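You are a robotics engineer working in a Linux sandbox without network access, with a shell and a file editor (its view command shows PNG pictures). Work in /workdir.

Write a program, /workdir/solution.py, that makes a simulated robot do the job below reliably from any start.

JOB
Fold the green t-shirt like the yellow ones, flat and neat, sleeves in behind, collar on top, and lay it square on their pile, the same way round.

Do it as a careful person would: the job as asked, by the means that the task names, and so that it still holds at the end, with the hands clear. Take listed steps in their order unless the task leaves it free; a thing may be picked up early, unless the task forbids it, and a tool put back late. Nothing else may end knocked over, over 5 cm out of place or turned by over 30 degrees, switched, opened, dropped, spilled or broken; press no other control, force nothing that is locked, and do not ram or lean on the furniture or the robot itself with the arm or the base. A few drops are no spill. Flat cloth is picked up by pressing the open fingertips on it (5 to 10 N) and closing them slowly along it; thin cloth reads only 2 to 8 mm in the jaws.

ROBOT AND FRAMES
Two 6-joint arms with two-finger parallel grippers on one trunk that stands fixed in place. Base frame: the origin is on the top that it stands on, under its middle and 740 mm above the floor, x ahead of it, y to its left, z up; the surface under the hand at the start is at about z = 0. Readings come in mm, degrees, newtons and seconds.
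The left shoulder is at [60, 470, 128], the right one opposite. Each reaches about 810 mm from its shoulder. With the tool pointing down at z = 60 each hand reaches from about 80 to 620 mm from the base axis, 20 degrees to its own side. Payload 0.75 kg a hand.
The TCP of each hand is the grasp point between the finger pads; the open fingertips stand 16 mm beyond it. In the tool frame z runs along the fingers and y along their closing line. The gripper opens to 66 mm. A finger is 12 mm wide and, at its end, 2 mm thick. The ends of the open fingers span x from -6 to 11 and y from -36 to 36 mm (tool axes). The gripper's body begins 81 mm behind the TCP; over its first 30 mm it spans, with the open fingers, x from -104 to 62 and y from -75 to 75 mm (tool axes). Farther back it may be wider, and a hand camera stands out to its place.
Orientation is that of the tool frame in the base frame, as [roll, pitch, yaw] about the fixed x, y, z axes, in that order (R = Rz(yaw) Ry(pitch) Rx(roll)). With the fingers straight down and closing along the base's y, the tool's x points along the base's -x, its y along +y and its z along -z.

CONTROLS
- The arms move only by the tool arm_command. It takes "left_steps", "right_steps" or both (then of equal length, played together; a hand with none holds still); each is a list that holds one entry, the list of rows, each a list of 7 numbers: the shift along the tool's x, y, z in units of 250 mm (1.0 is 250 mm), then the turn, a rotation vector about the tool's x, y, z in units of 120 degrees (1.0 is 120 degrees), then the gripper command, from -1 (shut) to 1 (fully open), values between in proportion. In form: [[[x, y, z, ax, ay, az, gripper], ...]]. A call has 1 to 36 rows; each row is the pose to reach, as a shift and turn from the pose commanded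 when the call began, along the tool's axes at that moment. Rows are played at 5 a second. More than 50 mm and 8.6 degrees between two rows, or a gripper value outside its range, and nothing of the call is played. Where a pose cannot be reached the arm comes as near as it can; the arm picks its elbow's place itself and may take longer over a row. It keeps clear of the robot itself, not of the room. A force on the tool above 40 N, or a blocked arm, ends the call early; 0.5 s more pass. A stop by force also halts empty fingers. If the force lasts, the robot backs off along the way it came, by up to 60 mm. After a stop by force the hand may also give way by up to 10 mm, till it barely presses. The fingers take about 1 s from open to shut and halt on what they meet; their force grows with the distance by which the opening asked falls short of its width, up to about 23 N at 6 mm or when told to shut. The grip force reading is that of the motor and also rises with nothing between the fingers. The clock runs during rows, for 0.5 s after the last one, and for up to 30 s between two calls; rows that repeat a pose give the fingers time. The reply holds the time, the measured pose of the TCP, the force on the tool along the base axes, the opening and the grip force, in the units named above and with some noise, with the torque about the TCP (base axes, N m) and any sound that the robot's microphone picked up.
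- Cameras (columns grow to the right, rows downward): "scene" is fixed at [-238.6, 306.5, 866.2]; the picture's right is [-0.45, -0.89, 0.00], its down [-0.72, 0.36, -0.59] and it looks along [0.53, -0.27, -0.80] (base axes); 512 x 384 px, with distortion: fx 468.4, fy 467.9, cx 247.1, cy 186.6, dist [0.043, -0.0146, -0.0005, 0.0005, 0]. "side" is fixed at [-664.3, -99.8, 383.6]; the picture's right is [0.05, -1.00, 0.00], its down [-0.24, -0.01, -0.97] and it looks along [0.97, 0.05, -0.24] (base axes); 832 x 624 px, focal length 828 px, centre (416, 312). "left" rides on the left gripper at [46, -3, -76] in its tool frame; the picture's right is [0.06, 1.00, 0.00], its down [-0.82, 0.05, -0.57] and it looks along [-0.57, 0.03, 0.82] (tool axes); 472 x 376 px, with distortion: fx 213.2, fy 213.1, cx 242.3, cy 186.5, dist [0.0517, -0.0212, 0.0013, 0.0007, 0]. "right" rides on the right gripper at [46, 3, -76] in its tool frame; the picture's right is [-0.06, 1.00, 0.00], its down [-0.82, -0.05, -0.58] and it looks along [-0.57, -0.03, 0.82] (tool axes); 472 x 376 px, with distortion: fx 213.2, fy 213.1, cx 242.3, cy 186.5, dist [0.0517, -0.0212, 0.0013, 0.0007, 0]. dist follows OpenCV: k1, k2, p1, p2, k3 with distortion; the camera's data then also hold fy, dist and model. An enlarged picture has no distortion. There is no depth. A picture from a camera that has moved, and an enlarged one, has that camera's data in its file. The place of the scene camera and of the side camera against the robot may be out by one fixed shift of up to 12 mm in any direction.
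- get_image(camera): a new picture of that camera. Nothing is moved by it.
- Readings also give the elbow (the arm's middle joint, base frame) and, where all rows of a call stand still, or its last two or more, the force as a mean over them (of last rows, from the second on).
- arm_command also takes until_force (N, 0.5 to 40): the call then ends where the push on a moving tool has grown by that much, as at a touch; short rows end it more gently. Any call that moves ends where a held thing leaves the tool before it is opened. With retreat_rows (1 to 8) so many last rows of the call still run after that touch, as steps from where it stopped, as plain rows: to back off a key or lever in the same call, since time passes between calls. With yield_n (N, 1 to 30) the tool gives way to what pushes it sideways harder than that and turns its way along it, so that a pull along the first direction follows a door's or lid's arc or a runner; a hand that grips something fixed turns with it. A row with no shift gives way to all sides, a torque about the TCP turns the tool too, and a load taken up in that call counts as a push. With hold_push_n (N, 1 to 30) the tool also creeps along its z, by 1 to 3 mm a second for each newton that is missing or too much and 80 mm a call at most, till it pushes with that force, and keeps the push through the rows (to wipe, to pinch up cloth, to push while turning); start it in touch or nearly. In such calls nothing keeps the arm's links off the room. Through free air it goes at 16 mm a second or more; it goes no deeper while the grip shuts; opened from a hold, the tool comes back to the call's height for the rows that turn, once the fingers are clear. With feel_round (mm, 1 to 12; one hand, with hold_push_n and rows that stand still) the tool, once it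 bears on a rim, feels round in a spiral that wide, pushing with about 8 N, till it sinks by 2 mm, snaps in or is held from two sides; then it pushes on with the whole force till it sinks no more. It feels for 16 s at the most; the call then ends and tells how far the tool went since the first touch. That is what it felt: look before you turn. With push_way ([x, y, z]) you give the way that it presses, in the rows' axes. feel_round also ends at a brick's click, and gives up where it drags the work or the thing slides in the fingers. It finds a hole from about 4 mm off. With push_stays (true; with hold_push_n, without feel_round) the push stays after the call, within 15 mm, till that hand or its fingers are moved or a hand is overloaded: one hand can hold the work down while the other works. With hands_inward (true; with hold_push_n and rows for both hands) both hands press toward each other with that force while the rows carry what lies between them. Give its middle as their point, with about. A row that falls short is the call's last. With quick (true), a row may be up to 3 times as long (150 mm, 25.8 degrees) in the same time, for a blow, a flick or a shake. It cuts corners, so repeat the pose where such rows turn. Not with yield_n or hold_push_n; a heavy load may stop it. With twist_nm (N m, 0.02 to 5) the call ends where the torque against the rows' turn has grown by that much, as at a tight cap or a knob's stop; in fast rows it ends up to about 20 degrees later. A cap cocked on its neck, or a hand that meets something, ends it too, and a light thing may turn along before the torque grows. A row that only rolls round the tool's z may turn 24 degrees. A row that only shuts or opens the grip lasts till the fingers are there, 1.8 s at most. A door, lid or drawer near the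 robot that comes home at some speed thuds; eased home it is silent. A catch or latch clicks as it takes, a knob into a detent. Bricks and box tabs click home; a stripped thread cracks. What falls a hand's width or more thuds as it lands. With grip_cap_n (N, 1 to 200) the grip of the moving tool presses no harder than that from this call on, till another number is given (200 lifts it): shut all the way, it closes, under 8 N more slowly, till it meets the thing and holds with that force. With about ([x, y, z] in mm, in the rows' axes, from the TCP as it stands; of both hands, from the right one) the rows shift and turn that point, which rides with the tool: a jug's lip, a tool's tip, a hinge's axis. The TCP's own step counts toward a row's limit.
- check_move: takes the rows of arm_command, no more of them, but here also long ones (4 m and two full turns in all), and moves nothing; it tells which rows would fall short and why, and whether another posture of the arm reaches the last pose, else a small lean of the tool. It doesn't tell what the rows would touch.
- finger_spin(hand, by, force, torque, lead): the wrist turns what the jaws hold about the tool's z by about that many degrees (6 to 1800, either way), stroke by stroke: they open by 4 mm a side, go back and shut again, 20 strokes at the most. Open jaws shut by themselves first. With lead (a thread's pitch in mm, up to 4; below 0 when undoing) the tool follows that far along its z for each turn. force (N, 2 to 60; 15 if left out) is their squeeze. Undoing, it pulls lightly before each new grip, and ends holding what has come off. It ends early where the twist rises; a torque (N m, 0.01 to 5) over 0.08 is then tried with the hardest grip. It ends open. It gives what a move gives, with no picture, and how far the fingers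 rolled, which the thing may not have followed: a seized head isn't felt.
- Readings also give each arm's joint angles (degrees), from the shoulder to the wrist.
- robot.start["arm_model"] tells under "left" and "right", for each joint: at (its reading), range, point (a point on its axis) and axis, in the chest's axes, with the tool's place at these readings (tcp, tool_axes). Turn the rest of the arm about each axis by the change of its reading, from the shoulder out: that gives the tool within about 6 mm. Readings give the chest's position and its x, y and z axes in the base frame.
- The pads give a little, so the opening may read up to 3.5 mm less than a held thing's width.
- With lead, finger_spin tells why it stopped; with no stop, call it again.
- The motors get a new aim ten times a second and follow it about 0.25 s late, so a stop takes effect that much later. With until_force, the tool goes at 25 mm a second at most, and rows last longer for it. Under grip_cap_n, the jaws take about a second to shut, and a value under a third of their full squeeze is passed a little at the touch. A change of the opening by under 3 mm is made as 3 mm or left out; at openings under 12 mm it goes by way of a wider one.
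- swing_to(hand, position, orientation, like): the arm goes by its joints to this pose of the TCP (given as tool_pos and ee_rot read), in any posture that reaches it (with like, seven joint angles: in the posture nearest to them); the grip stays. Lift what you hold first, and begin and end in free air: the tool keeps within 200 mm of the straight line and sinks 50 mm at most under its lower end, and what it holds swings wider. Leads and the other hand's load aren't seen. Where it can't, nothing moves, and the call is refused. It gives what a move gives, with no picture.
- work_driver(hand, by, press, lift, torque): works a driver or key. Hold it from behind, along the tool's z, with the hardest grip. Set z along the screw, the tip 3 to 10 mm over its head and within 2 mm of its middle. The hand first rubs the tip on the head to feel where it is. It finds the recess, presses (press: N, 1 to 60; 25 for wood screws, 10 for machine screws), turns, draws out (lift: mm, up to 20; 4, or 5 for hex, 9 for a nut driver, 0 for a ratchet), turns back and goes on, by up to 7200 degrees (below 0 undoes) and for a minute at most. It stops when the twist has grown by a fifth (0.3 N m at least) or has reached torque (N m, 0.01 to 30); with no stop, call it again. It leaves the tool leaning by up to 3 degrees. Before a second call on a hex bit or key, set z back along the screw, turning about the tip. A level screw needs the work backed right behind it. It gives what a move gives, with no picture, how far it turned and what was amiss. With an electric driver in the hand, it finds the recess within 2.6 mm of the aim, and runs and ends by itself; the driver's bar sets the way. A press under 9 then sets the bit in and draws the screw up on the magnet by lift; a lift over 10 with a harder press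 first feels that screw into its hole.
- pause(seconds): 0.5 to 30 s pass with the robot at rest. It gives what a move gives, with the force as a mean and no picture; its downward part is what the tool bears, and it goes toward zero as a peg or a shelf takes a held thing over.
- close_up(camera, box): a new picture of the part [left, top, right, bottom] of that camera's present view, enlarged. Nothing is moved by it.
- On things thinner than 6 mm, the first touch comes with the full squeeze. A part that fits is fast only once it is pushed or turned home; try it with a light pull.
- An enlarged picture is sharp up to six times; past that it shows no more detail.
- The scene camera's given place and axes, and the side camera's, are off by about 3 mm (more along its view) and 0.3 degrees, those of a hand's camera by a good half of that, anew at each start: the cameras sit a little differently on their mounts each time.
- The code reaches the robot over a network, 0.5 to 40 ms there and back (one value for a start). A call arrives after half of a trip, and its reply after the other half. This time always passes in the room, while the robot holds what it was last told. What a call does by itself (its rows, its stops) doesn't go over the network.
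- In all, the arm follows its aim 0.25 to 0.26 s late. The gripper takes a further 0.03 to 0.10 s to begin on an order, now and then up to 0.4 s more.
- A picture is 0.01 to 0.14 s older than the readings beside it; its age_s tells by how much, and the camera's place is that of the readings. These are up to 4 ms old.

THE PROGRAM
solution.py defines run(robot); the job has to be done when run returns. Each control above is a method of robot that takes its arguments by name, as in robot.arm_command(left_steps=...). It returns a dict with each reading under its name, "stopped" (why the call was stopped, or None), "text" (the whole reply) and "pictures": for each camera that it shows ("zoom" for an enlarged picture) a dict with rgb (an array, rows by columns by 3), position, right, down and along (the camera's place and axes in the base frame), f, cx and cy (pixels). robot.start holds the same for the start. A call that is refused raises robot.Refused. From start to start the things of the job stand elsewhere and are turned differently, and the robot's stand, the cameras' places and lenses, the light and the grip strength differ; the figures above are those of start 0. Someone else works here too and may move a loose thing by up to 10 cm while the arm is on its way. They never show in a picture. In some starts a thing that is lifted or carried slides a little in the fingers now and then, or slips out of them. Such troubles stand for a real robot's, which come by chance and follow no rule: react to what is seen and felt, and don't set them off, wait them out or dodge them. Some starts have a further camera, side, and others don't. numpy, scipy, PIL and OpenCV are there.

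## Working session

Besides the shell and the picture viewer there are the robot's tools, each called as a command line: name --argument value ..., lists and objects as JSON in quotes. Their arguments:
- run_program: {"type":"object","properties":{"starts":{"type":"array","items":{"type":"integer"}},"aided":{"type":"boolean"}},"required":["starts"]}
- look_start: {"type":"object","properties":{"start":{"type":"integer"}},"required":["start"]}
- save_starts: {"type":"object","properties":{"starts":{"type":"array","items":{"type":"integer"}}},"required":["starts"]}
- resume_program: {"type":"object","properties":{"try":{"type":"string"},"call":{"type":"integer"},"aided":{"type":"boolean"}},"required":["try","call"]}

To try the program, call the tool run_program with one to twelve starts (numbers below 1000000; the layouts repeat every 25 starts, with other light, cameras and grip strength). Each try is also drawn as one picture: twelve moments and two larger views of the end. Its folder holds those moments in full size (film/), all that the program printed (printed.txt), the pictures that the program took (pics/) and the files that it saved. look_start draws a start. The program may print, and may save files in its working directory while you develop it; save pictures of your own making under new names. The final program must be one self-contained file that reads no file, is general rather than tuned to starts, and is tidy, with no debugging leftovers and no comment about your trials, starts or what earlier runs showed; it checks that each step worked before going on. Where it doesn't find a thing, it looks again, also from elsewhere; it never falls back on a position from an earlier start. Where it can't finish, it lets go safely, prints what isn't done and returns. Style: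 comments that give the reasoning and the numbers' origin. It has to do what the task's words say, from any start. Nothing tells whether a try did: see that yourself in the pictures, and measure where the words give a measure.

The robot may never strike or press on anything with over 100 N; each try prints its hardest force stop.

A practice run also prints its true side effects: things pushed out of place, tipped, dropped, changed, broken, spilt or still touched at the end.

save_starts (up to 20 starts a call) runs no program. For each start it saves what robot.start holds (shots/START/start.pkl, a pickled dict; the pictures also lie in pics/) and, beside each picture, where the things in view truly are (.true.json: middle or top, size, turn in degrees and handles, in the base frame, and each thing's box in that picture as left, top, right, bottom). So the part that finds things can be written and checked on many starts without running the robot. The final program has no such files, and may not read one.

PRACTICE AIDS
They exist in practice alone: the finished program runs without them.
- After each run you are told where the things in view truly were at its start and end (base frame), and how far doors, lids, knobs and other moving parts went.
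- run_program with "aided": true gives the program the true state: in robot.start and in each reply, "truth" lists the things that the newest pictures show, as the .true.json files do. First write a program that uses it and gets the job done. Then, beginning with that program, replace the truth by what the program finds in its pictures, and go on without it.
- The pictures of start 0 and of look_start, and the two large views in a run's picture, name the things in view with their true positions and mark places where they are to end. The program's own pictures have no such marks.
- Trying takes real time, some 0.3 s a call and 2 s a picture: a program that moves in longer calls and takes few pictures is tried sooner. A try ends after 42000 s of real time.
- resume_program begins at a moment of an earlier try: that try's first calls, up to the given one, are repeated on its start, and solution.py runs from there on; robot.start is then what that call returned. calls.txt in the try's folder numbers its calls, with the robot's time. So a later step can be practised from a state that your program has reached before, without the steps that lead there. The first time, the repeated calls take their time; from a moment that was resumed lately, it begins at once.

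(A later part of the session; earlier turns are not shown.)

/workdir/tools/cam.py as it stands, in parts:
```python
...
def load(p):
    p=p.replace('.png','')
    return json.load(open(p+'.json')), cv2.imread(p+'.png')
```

```bash
cd /workdir && ls -la . src tools runs && cat src/a_head.py src/b_kin.py src/c_arms.py
```

```text
.:
total 72
drwxr-xr-x 10 agent agent  4096 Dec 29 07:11 .
drwxr-xr-x 22 root  root   4096 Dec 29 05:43 ..
drwxr-xr-x  2 agent agent  4096 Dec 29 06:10 exp
drwxr-xr-x  2 agent agent  4096 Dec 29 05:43 pics
drwxr-xr-x 23 agent agent  4096 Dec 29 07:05 runs
drwxr-xr-x 34 agent agent  4096 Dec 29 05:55 shots
-rw-r--r--  1 agent agent 27606 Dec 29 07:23 solution.py
drwxr-xr-x  2 agent agent  4096 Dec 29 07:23 src
drwxr-xr-x  3 agent agent  4096 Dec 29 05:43 start0
drwxr-xr-x  2 agent agent  4096 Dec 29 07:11 tools
drwxr-xr-x  2 agent agent  4096 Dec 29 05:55 view

runs:
total 92
drwxr-xr-x 23 agent agent 4096 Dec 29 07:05 .
drwxr-xr-x 10 agent agent 4096 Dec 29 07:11 ..
drwxr-xr-x  3 agent agent 4096 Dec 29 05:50 002_start1
drwxr-xr-x  4 agent agent 4096 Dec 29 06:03 004_start1
drwxr-xr-x  4 agent agent 4096 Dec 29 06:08 005_start0
drwxr-xr-x  4 agent agent 4096 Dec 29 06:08 005_start1
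drwxr-xr-x  4 agent agent 4096 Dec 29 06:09 005_start19
drwxr-xr-x  4 agent agent 4096 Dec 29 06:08 005_start2
drwxr-xr-x  4 agent agent 4096 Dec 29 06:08 005_start5
drwxr-xr-x  4 agent agent 4096 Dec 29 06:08 005_start8
drwxr-xr-x  4 agent agent 4096 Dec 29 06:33 006_start12
drwxr-xr-x  4 agent agent 4096 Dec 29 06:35 006_start14
drwxr-xr-x  4 agent agent 4096 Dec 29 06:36 006_start15
drwxr-xr-x  4 agent agent 4096 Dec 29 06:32 006_start18
drwxr-xr-x  4 agent agent 4096 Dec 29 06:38 006_start19
drwxr-xr-x  4 agent agent 4096 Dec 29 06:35 006_start21
drwxr-xr-x  4 agent agent 4096 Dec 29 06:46 006_start22
drwxr-xr-x  4 agent agent 4096 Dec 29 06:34 006_start23
drwxr-xr-x  4 agent agent 4096 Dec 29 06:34 006_start25
drwxr-xr-x  4 agent agent 4096 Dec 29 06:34 006_start5
drwxr-xr-x  4 agent agent 4096 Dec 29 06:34 006_start8
drwxr-xr-x  4 agent agent 4096 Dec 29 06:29 006_start9
drwxr-xr-x  4 agent agent 4096 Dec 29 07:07 007_start0

src:
total 44
drwxr-xr-x  2 agent agent 4096 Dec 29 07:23 .
drwxr-xr-x 10 agent agent 4096 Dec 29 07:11 ..
-rw-r--r--  1 agent agent  964 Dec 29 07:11 a_head.py
-rw-r--r--  1 agent agent 2876 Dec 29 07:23 b_kin.py
-rw-r--r--  1 agent agent 5724 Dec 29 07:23 c_arms.py
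-rw-r--r--  1 agent agent 8789 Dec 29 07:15 d_view.py
-rw-r--r--  1 agent agent 7986 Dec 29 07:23 e_see.py

tools:
total 48
drwxr-xr-x  2 agent agent 4096 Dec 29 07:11 .
drwxr-xr-x 10 agent agent 4096 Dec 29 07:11 ..
-rw-r--r--  1 agent agent 4594 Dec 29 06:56 ba.py
-rw-r--r--  1 agent agent 1443 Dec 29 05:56 cam.py
-rw-r--r--  1 agent agent  101 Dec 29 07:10 colours.py
-rw-r--r--  1 agent agent 1837 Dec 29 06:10 dry.py
-rw-r--r--  1 agent agent  228 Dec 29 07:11 lib.py
-rw-r--r--  1 agent agent  902 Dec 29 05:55 montage.py
-rw-r--r--  1 agent agent 3094 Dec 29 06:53 sfm.py
-rw-r--r--  1 agent agent  691 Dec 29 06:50 shots.py
-rw-r--r--  1 agent agent  324 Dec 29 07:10 truth.py
"""Fold the green t-shirt like the yellow ones and lay it on their pile.

Units: mm, degrees, base frame.
"""
import cv2
import numpy as np
from scipy import ndimage, optimize
from scipy.spatial.transform import Rotation as Rot

HANDS = ('left', 'right')
SIDE = {'left': 1, 'right': -1}


class Setback(Exception):
    """A step did not work; the shirt has to be looked at anew."""


def unit(degrees):
    return np.array([np.cos(np.radians(degrees)), np.sin(np.radians(degrees))])


def heading(v):
    return float(np.degrees(np.arctan2(v[1], v[0])))


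def wrap(degrees, period=360):
    return (degrees + period / 2) % period - period / 2


def norm(v):
    return np.linalg.norm(v, axis=-1)


def at(xy, z):
    return np.array([xy[0], xy[1], z], float)


def placed(points, origin, turn):
    """Plane points, turned about zero and then shifted to origin."""
    c, s = unit(turn)
    return np.asarray(points, float) @ np.array([[c, s], [-s, c]]) + origin


# ---------------------------------------------------------------- kinematics
# Lengths and joint ranges are those of robot.start["arm_model"]. The upper arm is bent, so the
# line from shoulder to elbow leans 11.3 degrees more than the shoulder joint reads.
SHOULDER = {h: np.array([60., 470. * SIDE[h], 128.]) for h in HANDS}
UPPER_ARM, FOREARM, HAND, CRANK = 305.9, 300., 200., 11.3
# The elbow is kept 20 degrees short of straight, where the arm would crawl.
JOINT_MIN = np.array([-175, -104, 22, -175, -105, -175])
JOINT_MAX = np.array([175, 70, 178, 175, 126, 175])
OPEN, FINGERTIP = 66., 16.    # full opening; how far the fingertips stand beyond the TCP


def rot_y(degrees):
    c, s = unit(degrees)
    return np.array([[c, 0, s], [0, 1, 0], [-s, 0, c]])


def rot_z(degrees):
    c, s = unit(degrees)
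    return np.array([[c, -s, 0], [s, c, 0], [0, 0, 1]])


def forward(hand, q):
    """TCP and tool axes (as columns) at the joint angles q."""
    base = rot_z(q[0])
    fore = base @ rot_y(q[1] + q[2])
    axes = fore @ rot_z(q[3]) @ rot_y(q[4]) @ rot_z(q[5])
    elbow = SHOULDER[hand] + UPPER_ARM * (base @ rot_y(q[1] + CRANK))[:, 2]
    return elbow + FOREARM * fore[:, 2] + HAND * axes[:, 2], axes


def inverse(hand, pos, axes):
    """Joint angles (elbow up) for a pose of the TCP, or None where it is out of reach."""
    wrist = pos - HAND * axes[:, 2] - SHOULDER[hand]
    out = np.hypot(wrist[0], wrist[1])
    span = np.hypot(out, wrist[2])
    if not 60 < span < UPPER_ARM + FOREARM:
        return None
    at_shoulder = np.arccos((UPPER_ARM ** 2 + span ** 2 - FOREARM ** 2) / (2 * UPPER_ARM * span))
    at_elbow = np.arccos((UPPER_ARM ** 2 + FOREARM ** 2 - span ** 2) / (2 * UPPER_ARM * FOREARM))
    q0 = heading(wrist)
    q1 = np.degrees(np.arctan2(out, wrist[2]) - at_shoulder) - CRANK
    q2 = 180 - np.degrees(at_elbow) + CRANK
    rest = (rot_z(q0) @ rot_y(q1 + q2)).T @ axes
    q3 = wrap(heading(rest[:2, 2]), 180)
    rest = rot_z(q3).T @ rest
    return np.array([q0, q1, q2, q3, heading(rest[[2, 0], 2]), heading(rest[1, [1, 0]])])


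def in_reach(q):
    """Whether these joint angles exist and keep 2 degrees off the stops."""
    return q is not None and min((q - JOINT_MIN).min(), (JOINT_MAX - q).min()) > 2


def joint_angles(hand, reading):
    """The six moving joints as forward() counts them; the left arm's rolls read mirrored."""
    q = np.array(reading[hand + '_joint angles'], float)[[0, 1, 3, 4, 5, 6]]
    q[[0, 3, 5]] *= -SIDE[hand]
    return q


def azimuth(hand, pos):
    return heading(np.subtract(pos[:2], SHOULDER[hand][:2]))


def tool_axes(yaw, lean=0.):
    """Fingers down and closing across the heading yaw, then leant to point along that heading."""
    return rot_z(yaw) @ rot_y(180 - lean)


def turned(axes, rotvec_degrees):
    return Rot.from_rotvec(rotvec_degrees, degrees=True).as_matrix() @ axes


# -------------------------------------------------------------------- moving
class Pose:
    """Where a hand's fingertips are to be, its yaw and lean (see tool_axes), and its opening."""

    def __init__(self, tip, yaw, lean=0., opening=OPEN):
        self.tip, self.yaw, self.lean, self.opening = np.array(tip, float), yaw, lean, opening

    def but(self, **changes):
        return Pose(**{**vars(self), **changes})

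    def moved(self, xy=(0, 0), z=0., **changes):
        return self.but(tip=self.tip + at(xy, z), **changes)

    def toward(self, other, part):
        return Pose(**{k: v + (vars(other)[k] - v) * part for k, v in vars(self).items()})


class Arms:
    """Moves the hands through poses of the base frame and keeps track of what was commanded."""

    def __init__(self, robot):
        self.robot, self.reading = robot, robot.start
        self.offsets = {h: np.zeros(6) for h in HANDS}
        self.commanded = {h: self.read_pose(h) for h in HANDS}
        self.pose = {h: Pose(self.tip(h), heading(-self.commanded[h][1][:2, 0]), 0., self.width(h))
                     for h in HANDS}

    def read_pose(self, hand):
        return (np.array(self.reading[hand + '_tool_pos'], float),
                Rot.from_euler('xyz', self.reading[hand + '_ee_rot'], degrees=True).as_matrix())

    def tip(self, hand):
        """Where the fingertips truly are: the reading, corrected by the joints' offsets."""
        q = joint_angles(hand, self.reading)
        tcp, axes = forward(hand, q + self.offsets[hand])
        return self.read_pose(hand)[0] + tcp - forward(hand, q)[0] + FINGERTIP * axes[:, 2]

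    def width(self, hand):
        return self.reading[hand + '_gripper_width']

    def holds(self, hand):
        """Empty jaws shut to 0.0; the thinnest pinch of cloth reads over a millimetre."""
        return self.pose[hand].opening == 0 and self.width(hand) > 0.6

    def joints_for(self, hand, pose, most_tilt=130):
        """Joint readings for a pose. High or far poses are reached by tilting the tool outward."""
        upright, across = tool_axes(pose.yaw, pose.lean), at(unit(azimuth(hand, pose.tip) - 90), 0)
        swing = turned(np.eye(3), 3 * across)
        axes = upright
        for _ in range(0, most_tilt + 1, 3):
            q = inverse(hand, pose.tip - FINGERTIP * axes[:, 2], axes)
            if q is not None and in_reach(q - self.offsets[hand]):
                return q - self.offsets[hand]
            axes = swing @ axes
        return None

    def move(self, *legs, step=45.):
        """Go through the legs (hand -> Pose; 'step' -> mm a row) on straight lines, both hands at once."""
        hands = [h for h in HANDS if any(h in leg for leg in legs)]
        now, aims = dict(self.pose), []
        for leg in legs:
            end = {h: leg.get(h, now[h]) for h in hands}
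            count = max(max(norm(end[h].tip - now[h].tip) / leg.get('step', step),
                            np.hypot(end[h].yaw - now[h].yaw, end[h].lean - now[h].lean) / 7.5)
                        for h in hands)
            count = max(int(np.ceil(count)), 1)
            aims += [{h: now[h].toward(end[h], k / count) for h in hands} for k in range(1, count + 1)]
            now = end
        rows = self.rows_for(aims)
        for first in range(0, len(rows), 36):
            self.play(rows[first:first + 36])

    def rows_for(self, aims):
        """hand -> (TCP, axes, Pose) for each row, with rows added where a step would be too long."""
        rows, last = [], dict(self.commanded)
        for aim in aims:
            goal = {}
            for hand, pose in aim.items():
                q = self.joints_for(hand, pose)
                if q is None:
                    raise Setback(f'the {hand} hand cannot reach {pose.tip.round()}')
                goal[hand] = forward(hand, q)
            shift = {h: goal[h][0] - last[h][0] for h in aim}
            turn = {h: Rot.from_matrix(goal[h][1] @ last[h][1].T).as_rotvec(degrees=True) for h in aim}
            count = 1 + int(max(max(norm(shift[h]) / 49.5, norm(turn[h]) / 8.5) for h in aim))
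            for part in np.arange(1, count + 1) / count:
                rows.append({h: (last[h][0] + part * shift[h], turned(last[h][1], part * turn[h]), aim[h])
                             for h in aim})
            last = goal
        return rows

    def play(self, rows):
        steps = {}
        for hand in rows[0]:
            origin, frame = self.commanded[hand]
            steps[hand + '_steps'] = [[
                [*map(float, frame.T @ (pos - origin) / 250),
                 *map(float, Rot.from_matrix(frame.T @ axes).as_rotvec(degrees=True) / 120),
                 float(np.clip(2 * pose.opening / OPEN - 1, -1, 1))]
                for pos, axes, pose in (row[hand] for row in rows)]]
        self.reading = self.robot.arm_command(**steps)
        # Friction leaves a hand up to some 20 mm off its aim; more than that is a row that fell short.
        short = max(norm(self.read_pose(h)[0] - rows[-1][h][0]) for h in rows[0]) > 35
        if not (self.reading['stopped'] or short):
            for hand, (pos, axes, pose) in rows[-1].items():
                self.commanded[hand], self.pose[hand] = (pos, axes), pose
            return
        reached = min(rows, key=lambda row: sum(norm(self.read_pose(h)[0] - row[h][0]) for h in row))
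        for hand in reached:
            self.commanded[hand] = self.read_pose(hand)
            self.pose[hand] = reached[hand][2].but(tip=self.tip(hand))
        raise Setback(self.reading['stopped'] or 'a hand fell short of its aim')

    def picture(self, camera):
        return View(camera, self.robot.get_image(camera=camera)['pictures'][camera], self.reading)
```

```bash
cd /workdir && cat src/d_view.py src/e_see.py; cat /tmp/z1.py; cat tools/lib.py tools/truth.py
```

```text
# ------------------------------------------------------------------- cameras
class View:
    """One picture and the place of its camera."""

    def __init__(self, camera, picture, reading):
        self.camera, self.rgb = camera, picture['rgb']
        self.focal = np.array([picture['f'], picture.get('fy') or picture['f']], float)
        self.centre = np.array([picture['cx'], picture['cy']], float)
        self.dist = np.array(np.zeros(5) if picture.get('dist') is None else picture['dist'], float)
        self.given = (np.array(picture['position'], float),
                      np.array([picture[k] for k in ('right', 'down', 'along')], float).T)
        self.pos, self.axes = self.given
        self.clear = np.ones(self.rgb.shape[:2], np.uint8)
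        if camera in HANDS:
            self.joints = joint_angles(camera, reading)
            tcp, tool = forward(camera, self.joints)
            self.mount = tool.T @ (self.pos - tcp), tool.T @ self.axes
            self.hide_fingers(reading[camera + '_gripper_width'])

    def hide_fingers(self, opening):
        """Blank the hand's own fingers: two wedges from the fingertips to the picture's rim."""
        rows, cols = self.clear.shape
        offset, axes = self.mount
        for side in (-1, 1):
            tip = (np.array([0, side * (opening / 2 - 7), 16]) - offset) @ axes
            u, v = tip[:2] / tip[2] * self.focal + self.centre - (0, 26)
            inner = u + side * 0.3 * (rows - v) * (opening > 15)
            wedge = [(u, v), (u + side * cols, v + 10), (u + side * cols, rows), (inner, rows)]
            cv2.fillPoly(self.clear, [np.int32(wedge)], 0)

    def correct(self, error):
        """Place the camera by its error: turn (3), shift (3) and the arm's joint offsets (6)."""
        pos, axes = self.given
        if self.camera in HANDS:
            tcp, tool = forward(self.camera, self.joints + error[6:])
            pos, axes = tcp + tool @ self.mount[0], tool @ self.mount[1]
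        self.pos = pos + axes @ error[3:6]
        self.axes = axes @ turned(np.eye(3), error[:3])

    def pixels(self, points):
        """Where points show in the picture; far outside it for those that are not in view."""
        p = ((points - self.pos) @ self.axes).astype(np.float32)
        depth = np.maximum(p[..., 2], 1)
        x, y = p[..., 0] / depth, p[..., 1] / depth
        r2 = np.minimum(x * x + y * y, 9)
        k1, k2, p1, p2, k3 = self.dist.astype(np.float32)
        gain = 1 + r2 * (k1 + r2 * (k2 + r2 * k3))
        uv = np.stack([x * gain + 2 * p1 * x * y + p2 * (r2 + 2 * x * x),
                       y * gain + 2 * p2 * x * y + p1 * (r2 + 2 * y * y)], -1)
        uv = (uv * self.focal + self.centre).astype(np.float32)
        uv[(p[..., 2] < 1) | (r2 > 2.6)] = -1000    # beyond the corners the lens model folds back
        return uv

    def rays(self, uv):
        """Unit rays through pixels, in the camera's own axes."""
        matrix = np.array([[self.focal[0], 0, self.centre[0]],
                           [0, self.focal[1], self.centre[1]], [0, 0, 1]])
        xy = cv2.undistortPoints(np.float64(uv).reshape(-1, 1, 2), matrix, self.dist).reshape(-1, 2)
        ray = np.c_[xy, np.ones(len(xy))]
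        return ray / norm(ray)[:, None]

    def sample(self, points):
        """The colours at a grid of points, and which of these points are in the clear picture."""
        uv = self.pixels(points)
        rgb = cv2.remap(self.rgb, uv, None, cv2.INTER_LINEAR, borderMode=cv2.BORDER_REPLICATE)
        return rgb.astype(np.float32), cv2.remap(self.clear, uv, None, cv2.INTER_NEAREST) > 0


def plane(xs, ys, zs):
    """A grid of points; one of the three coordinates is a single number."""
    return np.stack(np.meshgrid(xs, ys, zs, indexing='ij'), -1).squeeze().astype(np.float32)


def landmarks(view, grid):
    """SIFT features of a view that is first flattened on a plane, so that all views look alike."""
    rgb, seen = view.sample(grid)
    seen = cv2.erode(np.uint8(seen & (rgb.max(-1) > 40)), np.ones((7, 7), np.uint8))
    # Blue shows wood grain and mortar best; the logarithm evens out the cameras' brightness.
    grey = np.uint8(np.clip(70 * np.log(rgb @ np.float32([.15, .3, .75]) + 10) - 140, 0, 255))
    keys, looks = cv2.SIFT_create(600, contrastThreshold=0.008).detectAndCompute(grey, seen)
    if len(keys) < 3:
        return None
    spots = np.float32([k.pt for k in keys])[:, None]
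    points = cv2.remap(grid, spots, None, cv2.INTER_LINEAR)[:, 0]
    return points, view.rays(view.pixels(points)), looks


def matches(views, grid, gate):
    """Pairs of like features at most gate apart on the plane: view, view, ray, ray in each row."""
    marks = [(i, m) for i, m in enumerate(landmarks(v, grid) for v in views) if m]
    found = [np.zeros((0, 8))]
    for n, (i, (points_i, rays_i, looks_i)) in enumerate(marks):
        for j, (points_j, rays_j, looks_j) in marks[:n]:
            unlike = (looks_i ** 2).sum(1)[:, None] + (looks_j ** 2).sum(1) - 2 * looks_i @ looks_j.T
            apart = (points_i ** 2).sum(1)[:, None] + (points_j ** 2).sum(1) - 2 * points_i @ points_j.T
            unlike[apart > gate ** 2] = 1e6
            best = unlike.argmin(1)
            first, second = np.partition(unlike, 1, axis=1)[:, :2].T
            # Lowe's ratio test (0.7, squared), and each must be the other's best match.
            ok = (first < 0.5 * second) & (first < 220 ** 2)
            ok &= unlike.argmin(0)[best] == np.arange(len(best))
            found.append(np.c_[np.tile((i, j), (ok.sum(), 1)), rays_i[ok], rays_j[best[ok]]])
    return np.vstack(found)


def calibrate(views, wall):
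    """Find each camera's error (see View.correct) by making all views agree with each other.

    The hands' cameras are turned by degrees against their readings, which is centimetres on the
    table. A constant offset in each joint explains that, and it tells where the fingers truly are.
    """
    cameras = sorted({v.camera for v in views})
    # Spreads to be expected: mounts as the robot's data give them, joints as far as they are off.
    hand = [.2] * 3 + [1.5] * 3 + [1.2, .7, .7, 3, 3, 4]
    fixed = [.25] * 3 + [5.] * 3
    spreads = [hand if c in HANDS else fixed for c in cameras]
    cuts, spread = np.cumsum([len(s) for s in spreads]), np.r_[np.concatenate(spreads), 30.]

    def apply(x):
        errors = dict(zip(cameras, np.split(x, cuts)))
        for view in views:
            view.correct(errors[view.camera])
        return errors

    def misfit(x, pairs, on_wall):
        """How far, as an angle in hand-camera pixels, the two rays of each pair miss each other."""
        apply(x)
        pos, axes = np.array([v.pos for v in views]), np.array([v.axes for v in views])
        i, j = pairs[:, :2].astype(int).T
        a = np.einsum('nij,nj->ni', axes[i], pairs[:, 2:5])
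        b = np.einsum('nij,nj->ni', axes[j], pairs[:, 5:8])
        base = pos[j] - pos[i]
        skew = (base * np.cross(a, b)).sum(1) / np.sqrt(
            (np.cross(base, a) ** 2 + np.cross(base, b) ** 2).sum(1) + 1)
        # Features on the wall must also meet in its plane; those on the table may be at any height.
        far_a = (wall + x[-1] - pos[i, 0]) / np.maximum(a[:, 0], .05)
        far_b = (wall + x[-1] - pos[j, 0]) / np.maximum(b[:, 0], .05)
        gap = (a * far_a[:, None] - b * far_b[:, None] - base)[:, 1:]
        gap *= (2 * np.clip(np.minimum(a[:, 0], b[:, 0]), .3, 1) / (far_a + far_b))[:, None]
        return 213 * np.where(on_wall[:, None], gap, np.c_[skew, 0 * skew])

    x = np.zeros(len(spread))
    # A second round on the corrected views needs only a narrow gate, which keeps like bricks apart.
    for gate, scales in ((110, (20, 20, 10, 10, 5, 5, 3, 3, 2, 2)), (25, (3, 2, 1.5, 1.5, 1, 1))):
        apply(x)
        across = np.arange(-800, 800, 2.5)
        behind = matches(views, plane(wall + x[-1], across, np.arange(0, 600, 2.5)), gate)
        below = matches(views, plane(np.arange(-200, wall, 2.5), across, 10), gate + 15)
        pairs = np.vstack([behind, below])
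        on_wall = np.arange(len(pairs)) < len(behind)
        for scale in scales:    # Gauss-Newton; false matches lose weight as the scale narrows
            miss = misfit(x, pairs, on_wall)
            slope = np.stack([(misfit(x + step, pairs, on_wall) - miss).ravel() / 1e-3
                              for step in 1e-3 * np.eye(len(x))], 1)
            weight = np.repeat((1 + (norm(miss) / scale) ** 2) ** -2, 2) / max(scale, 1.5) ** 2
            x -= np.linalg.solve(slope.T @ (slope * weight[:, None]) + np.diag(spread ** -2),
                                 slope.T @ (weight * miss.ravel()) + x / spread ** 2)
    agreeing = int((norm(misfit(x, pairs, on_wall)) < 1).sum())
    return apply(x), agreeing


# -------------------------------------------------------------------- seeing
CELL = 2.5    # mm; about what a hand camera resolves from 450 mm up
MAP_X, MAP_Y = np.arange(-160, 800, CELL), np.arange(-560, 660, CELL)


def cells(points):
    """Row and column of plane points in a map of the table."""
    return (np.asarray(points, float) - (MAP_X[0], MAP_Y[0])) / CELL


def spots(mask):
    """The plane points of the set cells of a map."""
    return np.argwhere(mask) * CELL + (MAP_X[0], MAP_Y[0])


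def lookup(table_map, points):
    return ndimage.map_coordinates(table_map, np.moveaxis(cells(points), -1, 0), order=1, mode='nearest')


def filled(polygon):
    mask = np.zeros((len(MAP_X), len(MAP_Y)), np.uint8)
    cv2.fillPoly(mask, [np.int32(np.round(16 * cells(polygon)[:, ::-1]))], 1, shift=4)
    return mask > 0


def signed_distance(mask):
    """mm to the outline of a mask, below zero inside it."""
    outside, inside = (cv2.distanceTransform(np.uint8(m), cv2.DIST_L2, cv2.DIST_MASK_PRECISE)
                       for m in (~mask, mask))
    return CELL * np.where(mask, .5 - inside, outside - .5)


def largest(mask, thinnest=3):
    """The largest patch of a mask, without holes and without parts thinner than so many cells."""
    mask = cv2.morphologyEx(np.uint8(mask), cv2.MORPH_OPEN, np.ones((thinnest, thinnest), np.uint8))
    outlines = cv2.findContours(mask, cv2.RETR_EXTERNAL, cv2.CHAIN_APPROX_SIMPLE)[0]
    patch = np.zeros_like(mask)
    if outlines:
        cv2.drawContours(patch, [max(outlines, key=cv2.contourArea)], 0, 1, -1)
    return patch > 0


def hue(rgb):
    """0 for red, 1 for yellow. Table, wall and yellow shirts differ by this alone."""
    return (rgb[..., 1] - rgb[..., 2]) / np.maximum(rgb[..., 0] - rgb[..., 2], 1)


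def saturation(rgb):
    return 1 - rgb.min(-1) / np.maximum(rgb.max(-1), 1)


def greenness(rgb, table):
    """+1 on the shirt, -1 off it: nothing else on the table is more green than both red and blue."""
    excess = (rgb[..., 1] - np.maximum(rgb[..., 0], rgb[..., 2] + 3)) / (rgb[..., 1] + 10)
    return np.clip(excess / 0.08, -1, 1)


def yellowness(rgb, table):
    """The yellow shirts' hue lies 0.1 to 0.2 above the table's, its lightest grain 0.07 above."""
    score = np.clip((hue(rgb) - hue(table) - 0.085) / 0.03, -1, 1)
    return np.where((saturation(rgb) > 0.65 * saturation(table)) & (rgb[..., 0] > rgb[..., 1]), score, -1)


def paleness(rgb, table):
    """The basket has less than half the table's saturation."""
    return np.where((saturation(rgb) < 0.62 * saturation(table)) & (rgb[..., 0] >= rgb[..., 1] - 5), 1., -1.)


def bareness(rgb, table):
    """The wall's hue lies 0.2 below the table's."""
    return np.clip((hue(rgb) - hue(table) + 0.12) / 0.04, -1, 1)


class Eyes:
    """Takes pictures and fuses them into maps of the table."""

    def __init__(self, arms):
        self.arms, self.errors, self.table_colour = arms, {}, {}
        self.fixed = [c for c in arms.robot.start['pictures'] if c not in HANDS]

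    def take(self, cameras):
        views = [self.arms.picture(camera) for camera in cameras]
        for view in views:
            if view.camera in self.errors:
                view.correct(self.errors[view.camera])
        return views

    def learn_table_colour(self, views):
        """Each camera has its own cast, so colours are judged against the table as it sees it."""
        middle = plane(np.arange(200, 520, 10), np.arange(-350, 250, 10), 0)
        for camera in {v.camera for v in views}:
            samples = [v.sample(middle) for v in views if v.camera == camera]
            colours = np.vstack([rgb[seen & (saturation(rgb) > .3) & (rgb[..., 0] > 70)]
                                 for rgb, seen in samples])
            if len(colours) > 100:
                self.table_colour[camera] = np.median(colours, 0)

    def fuse(self, views, measure, height):
        """A measure (-1 to 1) on the level plane at that height; 0 where nothing was seen."""
        grid = plane(MAP_X, MAP_Y, height)
        total, weights = 0, 1e-5
        for view in views:
            if view.camera not in self.table_colour:
                continue
            rgb, seen = view.sample(grid)
            score = measure(rgb, self.table_colour[view.camera])
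            # The robot is black or dark grey: it hides the table rather than tells about it.
            bright = rgb.max(-1)
            robot = (bright < 30) | ((bright < 110) & (saturation(rgb) < .3)) | (rgb[..., 2] > rgb[..., 1])
            seen &= ~(robot & (score < .5))
            # Near and steep views count most: they are the sharpest and err least with height.
            ray = grid - np.float32(view.pos)
            far2 = (ray * ray).sum(-1)
            weight = seen * (view.focal[0] ** 2 * ray[..., 2] ** 4 / far2 ** 3) ** 1.5
            total, weights = total + weight * score, weights + weight
        return np.float32(total / weights + np.zeros(grid.shape[:2]))

    def far_edge(self, views):
        """x of the table's far edge, where the wall begins."""
        profile = self.fuse(views, bareness, 0)[:, abs(MAP_Y + 80) < 260].mean(1)
        return MAP_X[np.cumsum(profile * (MAP_X > 350)).argmax()]

    def texture(self, view, grid):
        """Fine shading without the overall brightness, and where it is in view."""
        rgb, seen = view.sample(grid)
        light = np.log(rgb.sum(-1) + 20)
        return cv2.GaussianBlur(light, (0, 0), 1) - cv2.GaussianBlur(light, (0, 0), 4), seen


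class Pile:
    """The top yellow shirt: middle, heading of its collar, length, width and the height of its top."""

    def __init__(self, eyes, views, known=None):
        self.top = known.top if known else 40.
        self.find_outline(eyes, views)
        if known:
            self.heading = known.heading + wrap(self.heading - known.heading, 180)
            return
        steep = [v for v in views if v.camera in HANDS
                 and norm(v.pos[:2] - self.middle) < 1.2 * (v.pos[2] - self.top)]
        self.top = max(np.arange(15., 100, 2), key=lambda z: self.agreement(eyes, steep, z))
        self.find_outline(eyes, views)
        # The collar is the only marked shading on the shirt.
        shading = 0
        for view in steep:
            texture, seen = eyes.texture(view, self.grid(self.top))
            third = len(texture) // 3
            if seen.all():
                shading += abs(texture[-third:]).mean() - abs(texture[:third]).mean()
        if shading < 0:
            self.heading = wrap(self.heading + 180)

    def find_outline(self, eyes, views):
        yellow = eyes.fuse(views, yellowness, self.top)
        points = spots(largest(cv2.GaussianBlur(yellow, (0, 0), 1) > 0, 9))
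        if len(points) * CELL ** 2 < 100 ** 2:
            raise Setback('the yellow pile is not in view')
        middle, size, turn = cv2.minAreaRect(np.float32(points))
        self.middle, self.heading = np.array(middle), wrap(turn + 90 * (size[1] > size[0]), 180)
        self.length, self.width = max(size) + CELL, min(size) + CELL

    def grid(self, height):
        """Points on the shirt, 25 mm in from its edges."""
        half = np.array([self.length, self.width]) / 2 - 25
        grid = plane(np.arange(-half[0], half[0], 1.5), np.arange(-half[1], half[1], 1.5), height)
        grid[..., :2] = placed(grid[..., :2], self.middle, self.heading)
        return grid

    def agreement(self, eyes, views, height):
        """How well the views' shading coincides at that height; it is best at the true top."""
        layers = [np.clip(texture, -.05, .05) * seen
                  for texture, seen in (eyes.texture(v, self.grid(height)) for v in views)]
        return (sum(layers) ** 2 - sum(layer ** 2 for layer in layers)).sum() if layers else 0

    def outline(self, margin=0.):
        half = np.array([self.length, self.width]) / 2 + margin
        return placed(half * [(1, 1), (-1, 1), (-1, -1), (1, -1)], self.middle, self.heading)


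import pickle, time
LOG = open('log.txt', 'w')
def log(*a): print(*a, file=LOG, flush=True)
np.set_printoptions(precision=1, suppress=True, linewidth=200)
TOUR = [(380, 170, 190, 45, 0), (330, 130, 160, 75, 20), (190, 210, 280, 140, 0), (190, 220, 290, 65, 0), (350, 300, 290, -5, 0), (340, 230, 300, 40, 0), (300, 300, 340, 90, 0), (300, 270, 370, 90, 24)]
def run(robot):
    arms = Arms(robot); eyes = Eyes(arms); views = []; rec = []
    for x, y, z, yaw, lean in TOUR:
        arms.move({h: Pose((x, y * SIDE[h], z), -yaw * SIDE[h], lean) for h in HANDS})
        views += eyes.take(HANDS)
        log(arms.reading['time'], [(arms.tip(h) - arms.pose[h].tip) for h in HANDS])
    views += eyes.take(eyes.fixed)
    pickle.dump((views_dump(views), robot.start.get('truth')), open('views.pkl', 'wb'))
    arms.move({h: Pose((300, 300 * SIDE[h], 300), -40 * SIDE[h], 0) for h in HANDS})
    r = robot.arm_command(right_steps=[[[-k * .16, 0, 0, 0, 0, 0, 1] for k in range(1, 12)]]); log(r['text'][:900])
    r = robot.arm_command(right_steps=[[[0, 0, 0, 0, 0, 0, 1]]]); log(r['text'][:900])
    r = robot.arm_command(right_steps=[[[k * .16, 0, 0, 0, 0, 0, 1] for k in range(1, 4)]]); log(r['text'][:900])
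def views_dump(views): return [dict(vars(v)) for v in views]
import sys,glob,pickle,time; sys.path.insert(0,'/workdir/tools')
def load_src(g,upto='zzz'):
    for f in sorted(glob.glob('/workdir/src/[a-y]_*.py')):
        if f.split('/')[-1]<=upto: exec(compile(open(f).read(),f,'exec'),g)
import json,glob
def truth(s):
    T={}
    for f in sorted(glob.glob(f'/workdir/shots/{s}/pics/*.true.json')):
        d=json.load(open(f)); d=d if isinstance(d,list) else d.get('things',d)
        for t in d: T[{'green':'green','shall':'basket'}.get(t['name'][:5],'pile' if t['centre'][2]>25 else 'under')]=t
    return T
```

```bash
cd /workdir; cat /tmp/t3.py
```

```text
import sys; sys.path.insert(0,'/workdir/tools')
from lib import *; load_src(globals())
from truth import truth
np.set_printoptions(precision=0,suppress=True,linewidth=220)
def world(s):
    T=truth(s); t=T.get('pile',T.get('under')) or truth(s+25).get('pile') or dict(centre=[110,-220],yaw=-90); b=T['basket']['centre']; far=b[0]+180
    occ=np.zeros((200,280),np.uint8); ij=lambda p:np.int32((np.array(p)+[200,700])/5)[...,::-1]
    occ[(far+200)//5 if 0 else int((far+200)/5):]=1
    cv2.fillPoly(occ,[ij(placed([[-97,-117],[97,-117],[97,117],[-97,117]],t['centre'][:2],t['yaw']))],1)
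    cv2.fillPoly(occ,[ij(placed([[-120,-155],[120,-155],[120,155],[-120,155]],b[:2],0))],1)
    for c,r in (((0,0),45),((60,470),110),((60,-470),110)): cv2.circle(occ,tuple(map(int,ij(c))),r//5,1,-1)
    D=5*(ndimage.distance_transform_edt(1-occ)-ndimage.distance_transform_edt(occ))
    return D,far,occ,ij
def dense(P):
    P=np.array(P,float); return np.vstack([np.linspace(a,b,int(norm(b-a)/25)+2)[:-1] for a,b in zip(P,np.roll(P,-1,0))])
ims=[]
for S,psis in ((1,range(70,160,5)),(-1,range(-130,-50,5))):
  out=[]
  for s in range(25):
    D,far,occ,ij=world(s)
    poly=np.array([(0,-92),(0,139),(280,139),(255,195),(341,247),(415,139),(440,55),(440,-55),(428,-92)])*[1,S]
    foot=dense(poly)
    hs,hh=('left','right') if S>0 else ('right','left')
    pts=[(hs,(325,-92*S),1),(hh,(15,-92*S),1),(hs,(325,225*S),0),(hh,(15,125*S),0),(hs,(400,-72*S),1),(hh,(400,72*S),1)]
    X,Y=np.meshgrid(np.arange(200,660,10),np.arange(-400,400,10),indexing='ij'); O=np.stack([X.ravel(),Y.ravel()],1)
    best=(-999,)
    for psi in psis:
        F=O[:,None]+placed(foot,0,psi); k=ij(F); c=D[k[...,1].clip(0,199),k[...,0].clip(0,279)].min(1)
        r=np.min([660-norm(O+placed(p,0,psi)-SHOULDER[h][:2]) for h,p,_ in pts],0)
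        w=np.min([far-65-(O+placed(p,0,psi))[:,0] for h,p,_ in pts],0)
        sc=np.minimum(np.minimum(c,r),w+20); i=sc.argmax()
        if sc[i]>best[0]: best=(sc[i],psi,O[i],c[i],r[i],w[i])
    out.append(round(best[0])); 
    if S>0: print(s,best)
    im=np.dstack([occ*120]*3); cv2.fillPoly(im,[ij(placed(poly,best[2],best[1]))],(0,200,0)); 
    if S>0: ims.append(im[::-1,::-1])
  print(S,out)
cv2.imwrite('/workdir/view/a.png',np.vstack([np.hstack(ims[i:i+5]) for i in range(0,25,5)]))
```

```bash
cd /workdir && python3 -c "
import pickle,numpy as np
for s in range(32):
    d=pickle.load(open(f'shots/{s}/start.pkl','rb'))
    print(s,np.round(d['left_tool_pos']),np.round(d['left_ee_rot']),np.round(d['right_tool_pos']),np.round(d['right_ee_rot']),list(d['pictures']))
"; cat tools/dry.py; cat tools/montage.py
```

```text
0 [264. 325. 347.] [180.  -0. 180.] [ 396. -470.  205.] [180.  -1. 180.] ['scene', 'right', 'left', 'side']
1 [272. 372. 298.] [180.  -0. 180.] [ 397. -470.  293.] [-180.   -1.  180.] ['scene', 'right', 'left', 'side']
2 [307. 285. 279.] [180.  -0. 180.] [289. -22. 226.] [-179.   -0. -180.] ['scene', 'right', 'left', 'side']
3 [360. 429. 307.] [180.  -1. 180.] [ 396. -470.  205.] [-180.   -0. -180.] ['scene', 'right', 'left', 'side']
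4 [342. 394. 277.] [180.  -0. 180.] [ 396. -469.  205.] [-180.   -0. -180.] ['scene', 'right', 'left', 'side']
5 [294. 352. 346.] [180.  -0. 180.] [ 396. -470.  205.] [-180.   -0.  180.] ['scene', 'right', 'left', 'side']
6 [323. 343. 252.] [180.  -0. 180.] [ 396. -470.  204.] [-180.   -1.  180.] ['scene', 'right', 'left', 'side']
7 [341. 426. 250.] [180.  -0. 180.] [ 396. -470.  205.] [-180.   -0. -180.] ['scene', 'right', 'left', 'side']
8 [324. 355. 332.] [180.  -0. 180.] [ 396. -470.  204.] [-180.   -1.  180.] ['scene', 'right', 'left', 'side']
9 [329. 405. 347.] [-180.   -0.  180.] [ 396. -470.  205.] [180.  -0. 180.] ['scene', 'right', 'left', 'side']
10 [346. 380. 328.] [-180.   -0.  180.] [290.   2. 226.] [-179.   -0. -180.] ['scene', 'right', 'left', 'side']
11 [254. 333. 352.] [ 180.   -0. -180.] [ 396. -470.  204.] [180.  -1. 180.] ['scene', 'right', 'left', 'side']
12 [366. 456. 311.] [ 180.   -0. -180.] [ 396. -471.  205.] [-180.   -0. -180.] ['scene', 'right', 'left', 'side']
13 [317. 311. 321.] [180.  -0. 180.] [352. -44. 226.] [-179.   -0. -180.] ['scene', 'right', 'left', 'side']
14 [319. 482. 277.] [-180.   -0.  180.] [ 396. -470.  204.] [-180.   -1. -180.] ['scene', 'right', 'left', 'side']
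15 [307. 394. 317.] [180.  -0. 180.] [ 396. -471.  205.] [-180.   -0.  180.] ['scene', 'right', 'left', 'side']
16 [306. 285. 321.] [180.  -0. 180.] [290. -10. 225.] [-179.   -0.  180.] ['scene', 'right', 'left', 'side']
17 [285. 363. 342.] [ 180.   -0. -180.] [ 396. -470.  204.] [-180.   -1. -180.] ['scene', 'right', 'left', 'side']
18 [381. 456. 288.] [-180.   -0.  180.] [ 396. -470.  204.] [-180.   -1. -180.] ['scene', 'right', 'left', 'side']
19 [349. 379. 253.] [180.  -0. 180.] [ 396. -470.  205.] [-180.   -0. -180.] ['scene', 'right', 'left', 'side']
20 [290. 405. 309.] [180.  -0. 180.] [ 396. -470.  204.] [-180.   -1. -180.] ['scene', 'right', 'left', 'side']
21 [315. 484. 249.] [-180.   -0.  180.] [ 396. -470.  204.] [-180.   -1. -180.] ['scene', 'right', 'left', 'side']
22 [351. 407. 250.] [180.  -0. 180.] [ 396. -470.  205.] [-180.   -0. -180.] ['scene', 'right', 'left', 'side']
23 [344. 428. 338.] [180.  -0. 180.] [ 396. -470.  204.] [-180.   -1. -180.] ['scene', 'right', 'left', 'side']
24 [338. 422. 297.] [180.  -0. 180.] [ 396. -470.  204.] [-180.   -1. -180.] ['scene', 'right', 'left', 'side']
25 [318. 428. 251.] [180.  -0. 180.] [ 396. -470.  205.] [180.  -0. 180.] ['scene', 'right', 'left', 'side']
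26 [340. 476. 278.] [-180.   -0.  180.] [ 397. -470.  272.] [-180.   -1.  180.] ['scene', 'right', 'left', 'side']
27 [278. 221. 311.] [180.  -0. 180.] [348. -68. 226.] [-179.   -0. -180.] ['scene', 'right', 'left', 'side']
28 [374. 463. 261.] [180.  -1. 180.] [ 396. -470.  205.] [-180.   -0. -180.] ['scene', 'right', 'left', 'side']
29 [311. 394. 336.] [180.  -0. 180.] [ 396. -469.  205.] [ 180.   -0. -180.] ['scene', 'right', 'left', 'side']
30 [325. 437. 258.] [180.  -0. 180.] [ 396. -470.  205.] [-180.   -0. -180.] ['scene', 'right', 'left', 'side']
31 [316. 349. 255.] [180.  -0. 180.] [ 396. -470.  204.] [-180.   -1.  180.] ['scene', 'right', 'left', 'side']
"""Dry run: ideal arms, frozen pictures and truth. Catches coding errors, row limits and reach problems."""
import sys, os, pickle, json, numpy as np, importlib.util
from scipy.spatial.transform import Rotation as Rot
class Refused(Exception): pass
class Fake:
    Refused=Refused
    def __init__(s,n):
        s.start=pickle.load(open(f'/workdir/shots/{n}/start.pkl','rb')); th={}
        for c in s.start['pictures']:
            for t in json.load(open(f'/workdir/shots/{n}/pics/000_{c}.true.json'))['things']: th[t['name']]=t
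        s.start['truth']=list(th.values()); s.now=dict(s.start); s.rows=0
    def arm_command(s,**k):
        s.now=dict(s.now); n=0
        for h in('left','right'):
            if h+'_steps' not in k: continue
            rows=np.array(k[h+'_steps'][0]); assert 1<=len(rows)<=36; n=len(rows)
            p0=np.array(s.now[h+'_tool_pos']);R0=Rot.from_euler('xyz',s.now[h+'_ee_rot'],degrees=True); pp,RR=p0,R0; q=3 if k.get('quick') else 1
            for r in rows:
                p=p0+R0.apply(r[:3]*250);R=R0*Rot.from_rotvec(np.radians(r[3:6]*120))
                assert np.linalg.norm(p-pp)<=50*q and np.degrees((RR.inv()*R).magnitude())<=8.6*q and abs(r[6])<=1,(h,p,pp)
                if M.margin(h,p,R)<0: print('  short',h,p.round(),M.ik(h,p,R))
                pp,RR=p,R
            s.now[h+'_tool_pos']=list(p);s.now[h+'_ee_rot']=list(R.as_euler('xyz',degrees=True)); s.now[h+'_gripper_width']=max(4,(r[6]+1)*33)
        s.now['time']+=n*0.2+0.5
        return s.now
    def get_image(s,camera): return s.start
os.makedirs('/tmp/dry',exist_ok=True); os.chdir('/tmp/dry')
sp=importlib.util.spec_from_file_location('sol','/workdir/solution.py');M=importlib.util.module_from_spec(sp);sp.loader.exec_module(M)
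for n in sys.argv[1:]:
    f=Fake(int(n)); M.run(f); print(n,'ok',round(f.now['time']))
import cv2, numpy as np, sys
def montage(ims, cols, size=None, labels=None):
    if size is None: size=(ims[0].shape[1], ims[0].shape[0])
    out=[]
    for i,im in enumerate(ims):
        im=cv2.resize(im,size,interpolation=cv2.INTER_AREA if im.shape[1]>size[0] else cv2.INTER_CUBIC).copy()
        if im.ndim==2: im=cv2.cvtColor(im,cv2.COLOR_GRAY2BGR)
        if labels: cv2.putText(im,str(labels[i]),(4,16),0,0.5,(255,255,255),2);cv2.putText(im,str(labels[i]),(4,16),0,0.5,(0,0,255),1)
        out.append(im)
    while len(out)%cols: out.append(np.zeros_like(out[0]))
    return np.vstack([np.hstack(out[i:i+cols]) for i in range(0,len(out),cols)])
if __name__=='__main__':
    o,cols,w=sys.argv[1],int(sys.argv[2]),int(sys.argv[3])
    fs=sys.argv[4:]
    ims=[cv2.imread(f) for f in fs]
    h=int(w*ims[0].shape[0]/ims[0].shape[1])
    cv2.imwrite(o,montage(ims,cols,(w,h),[f[-28:] for f in fs]))
```

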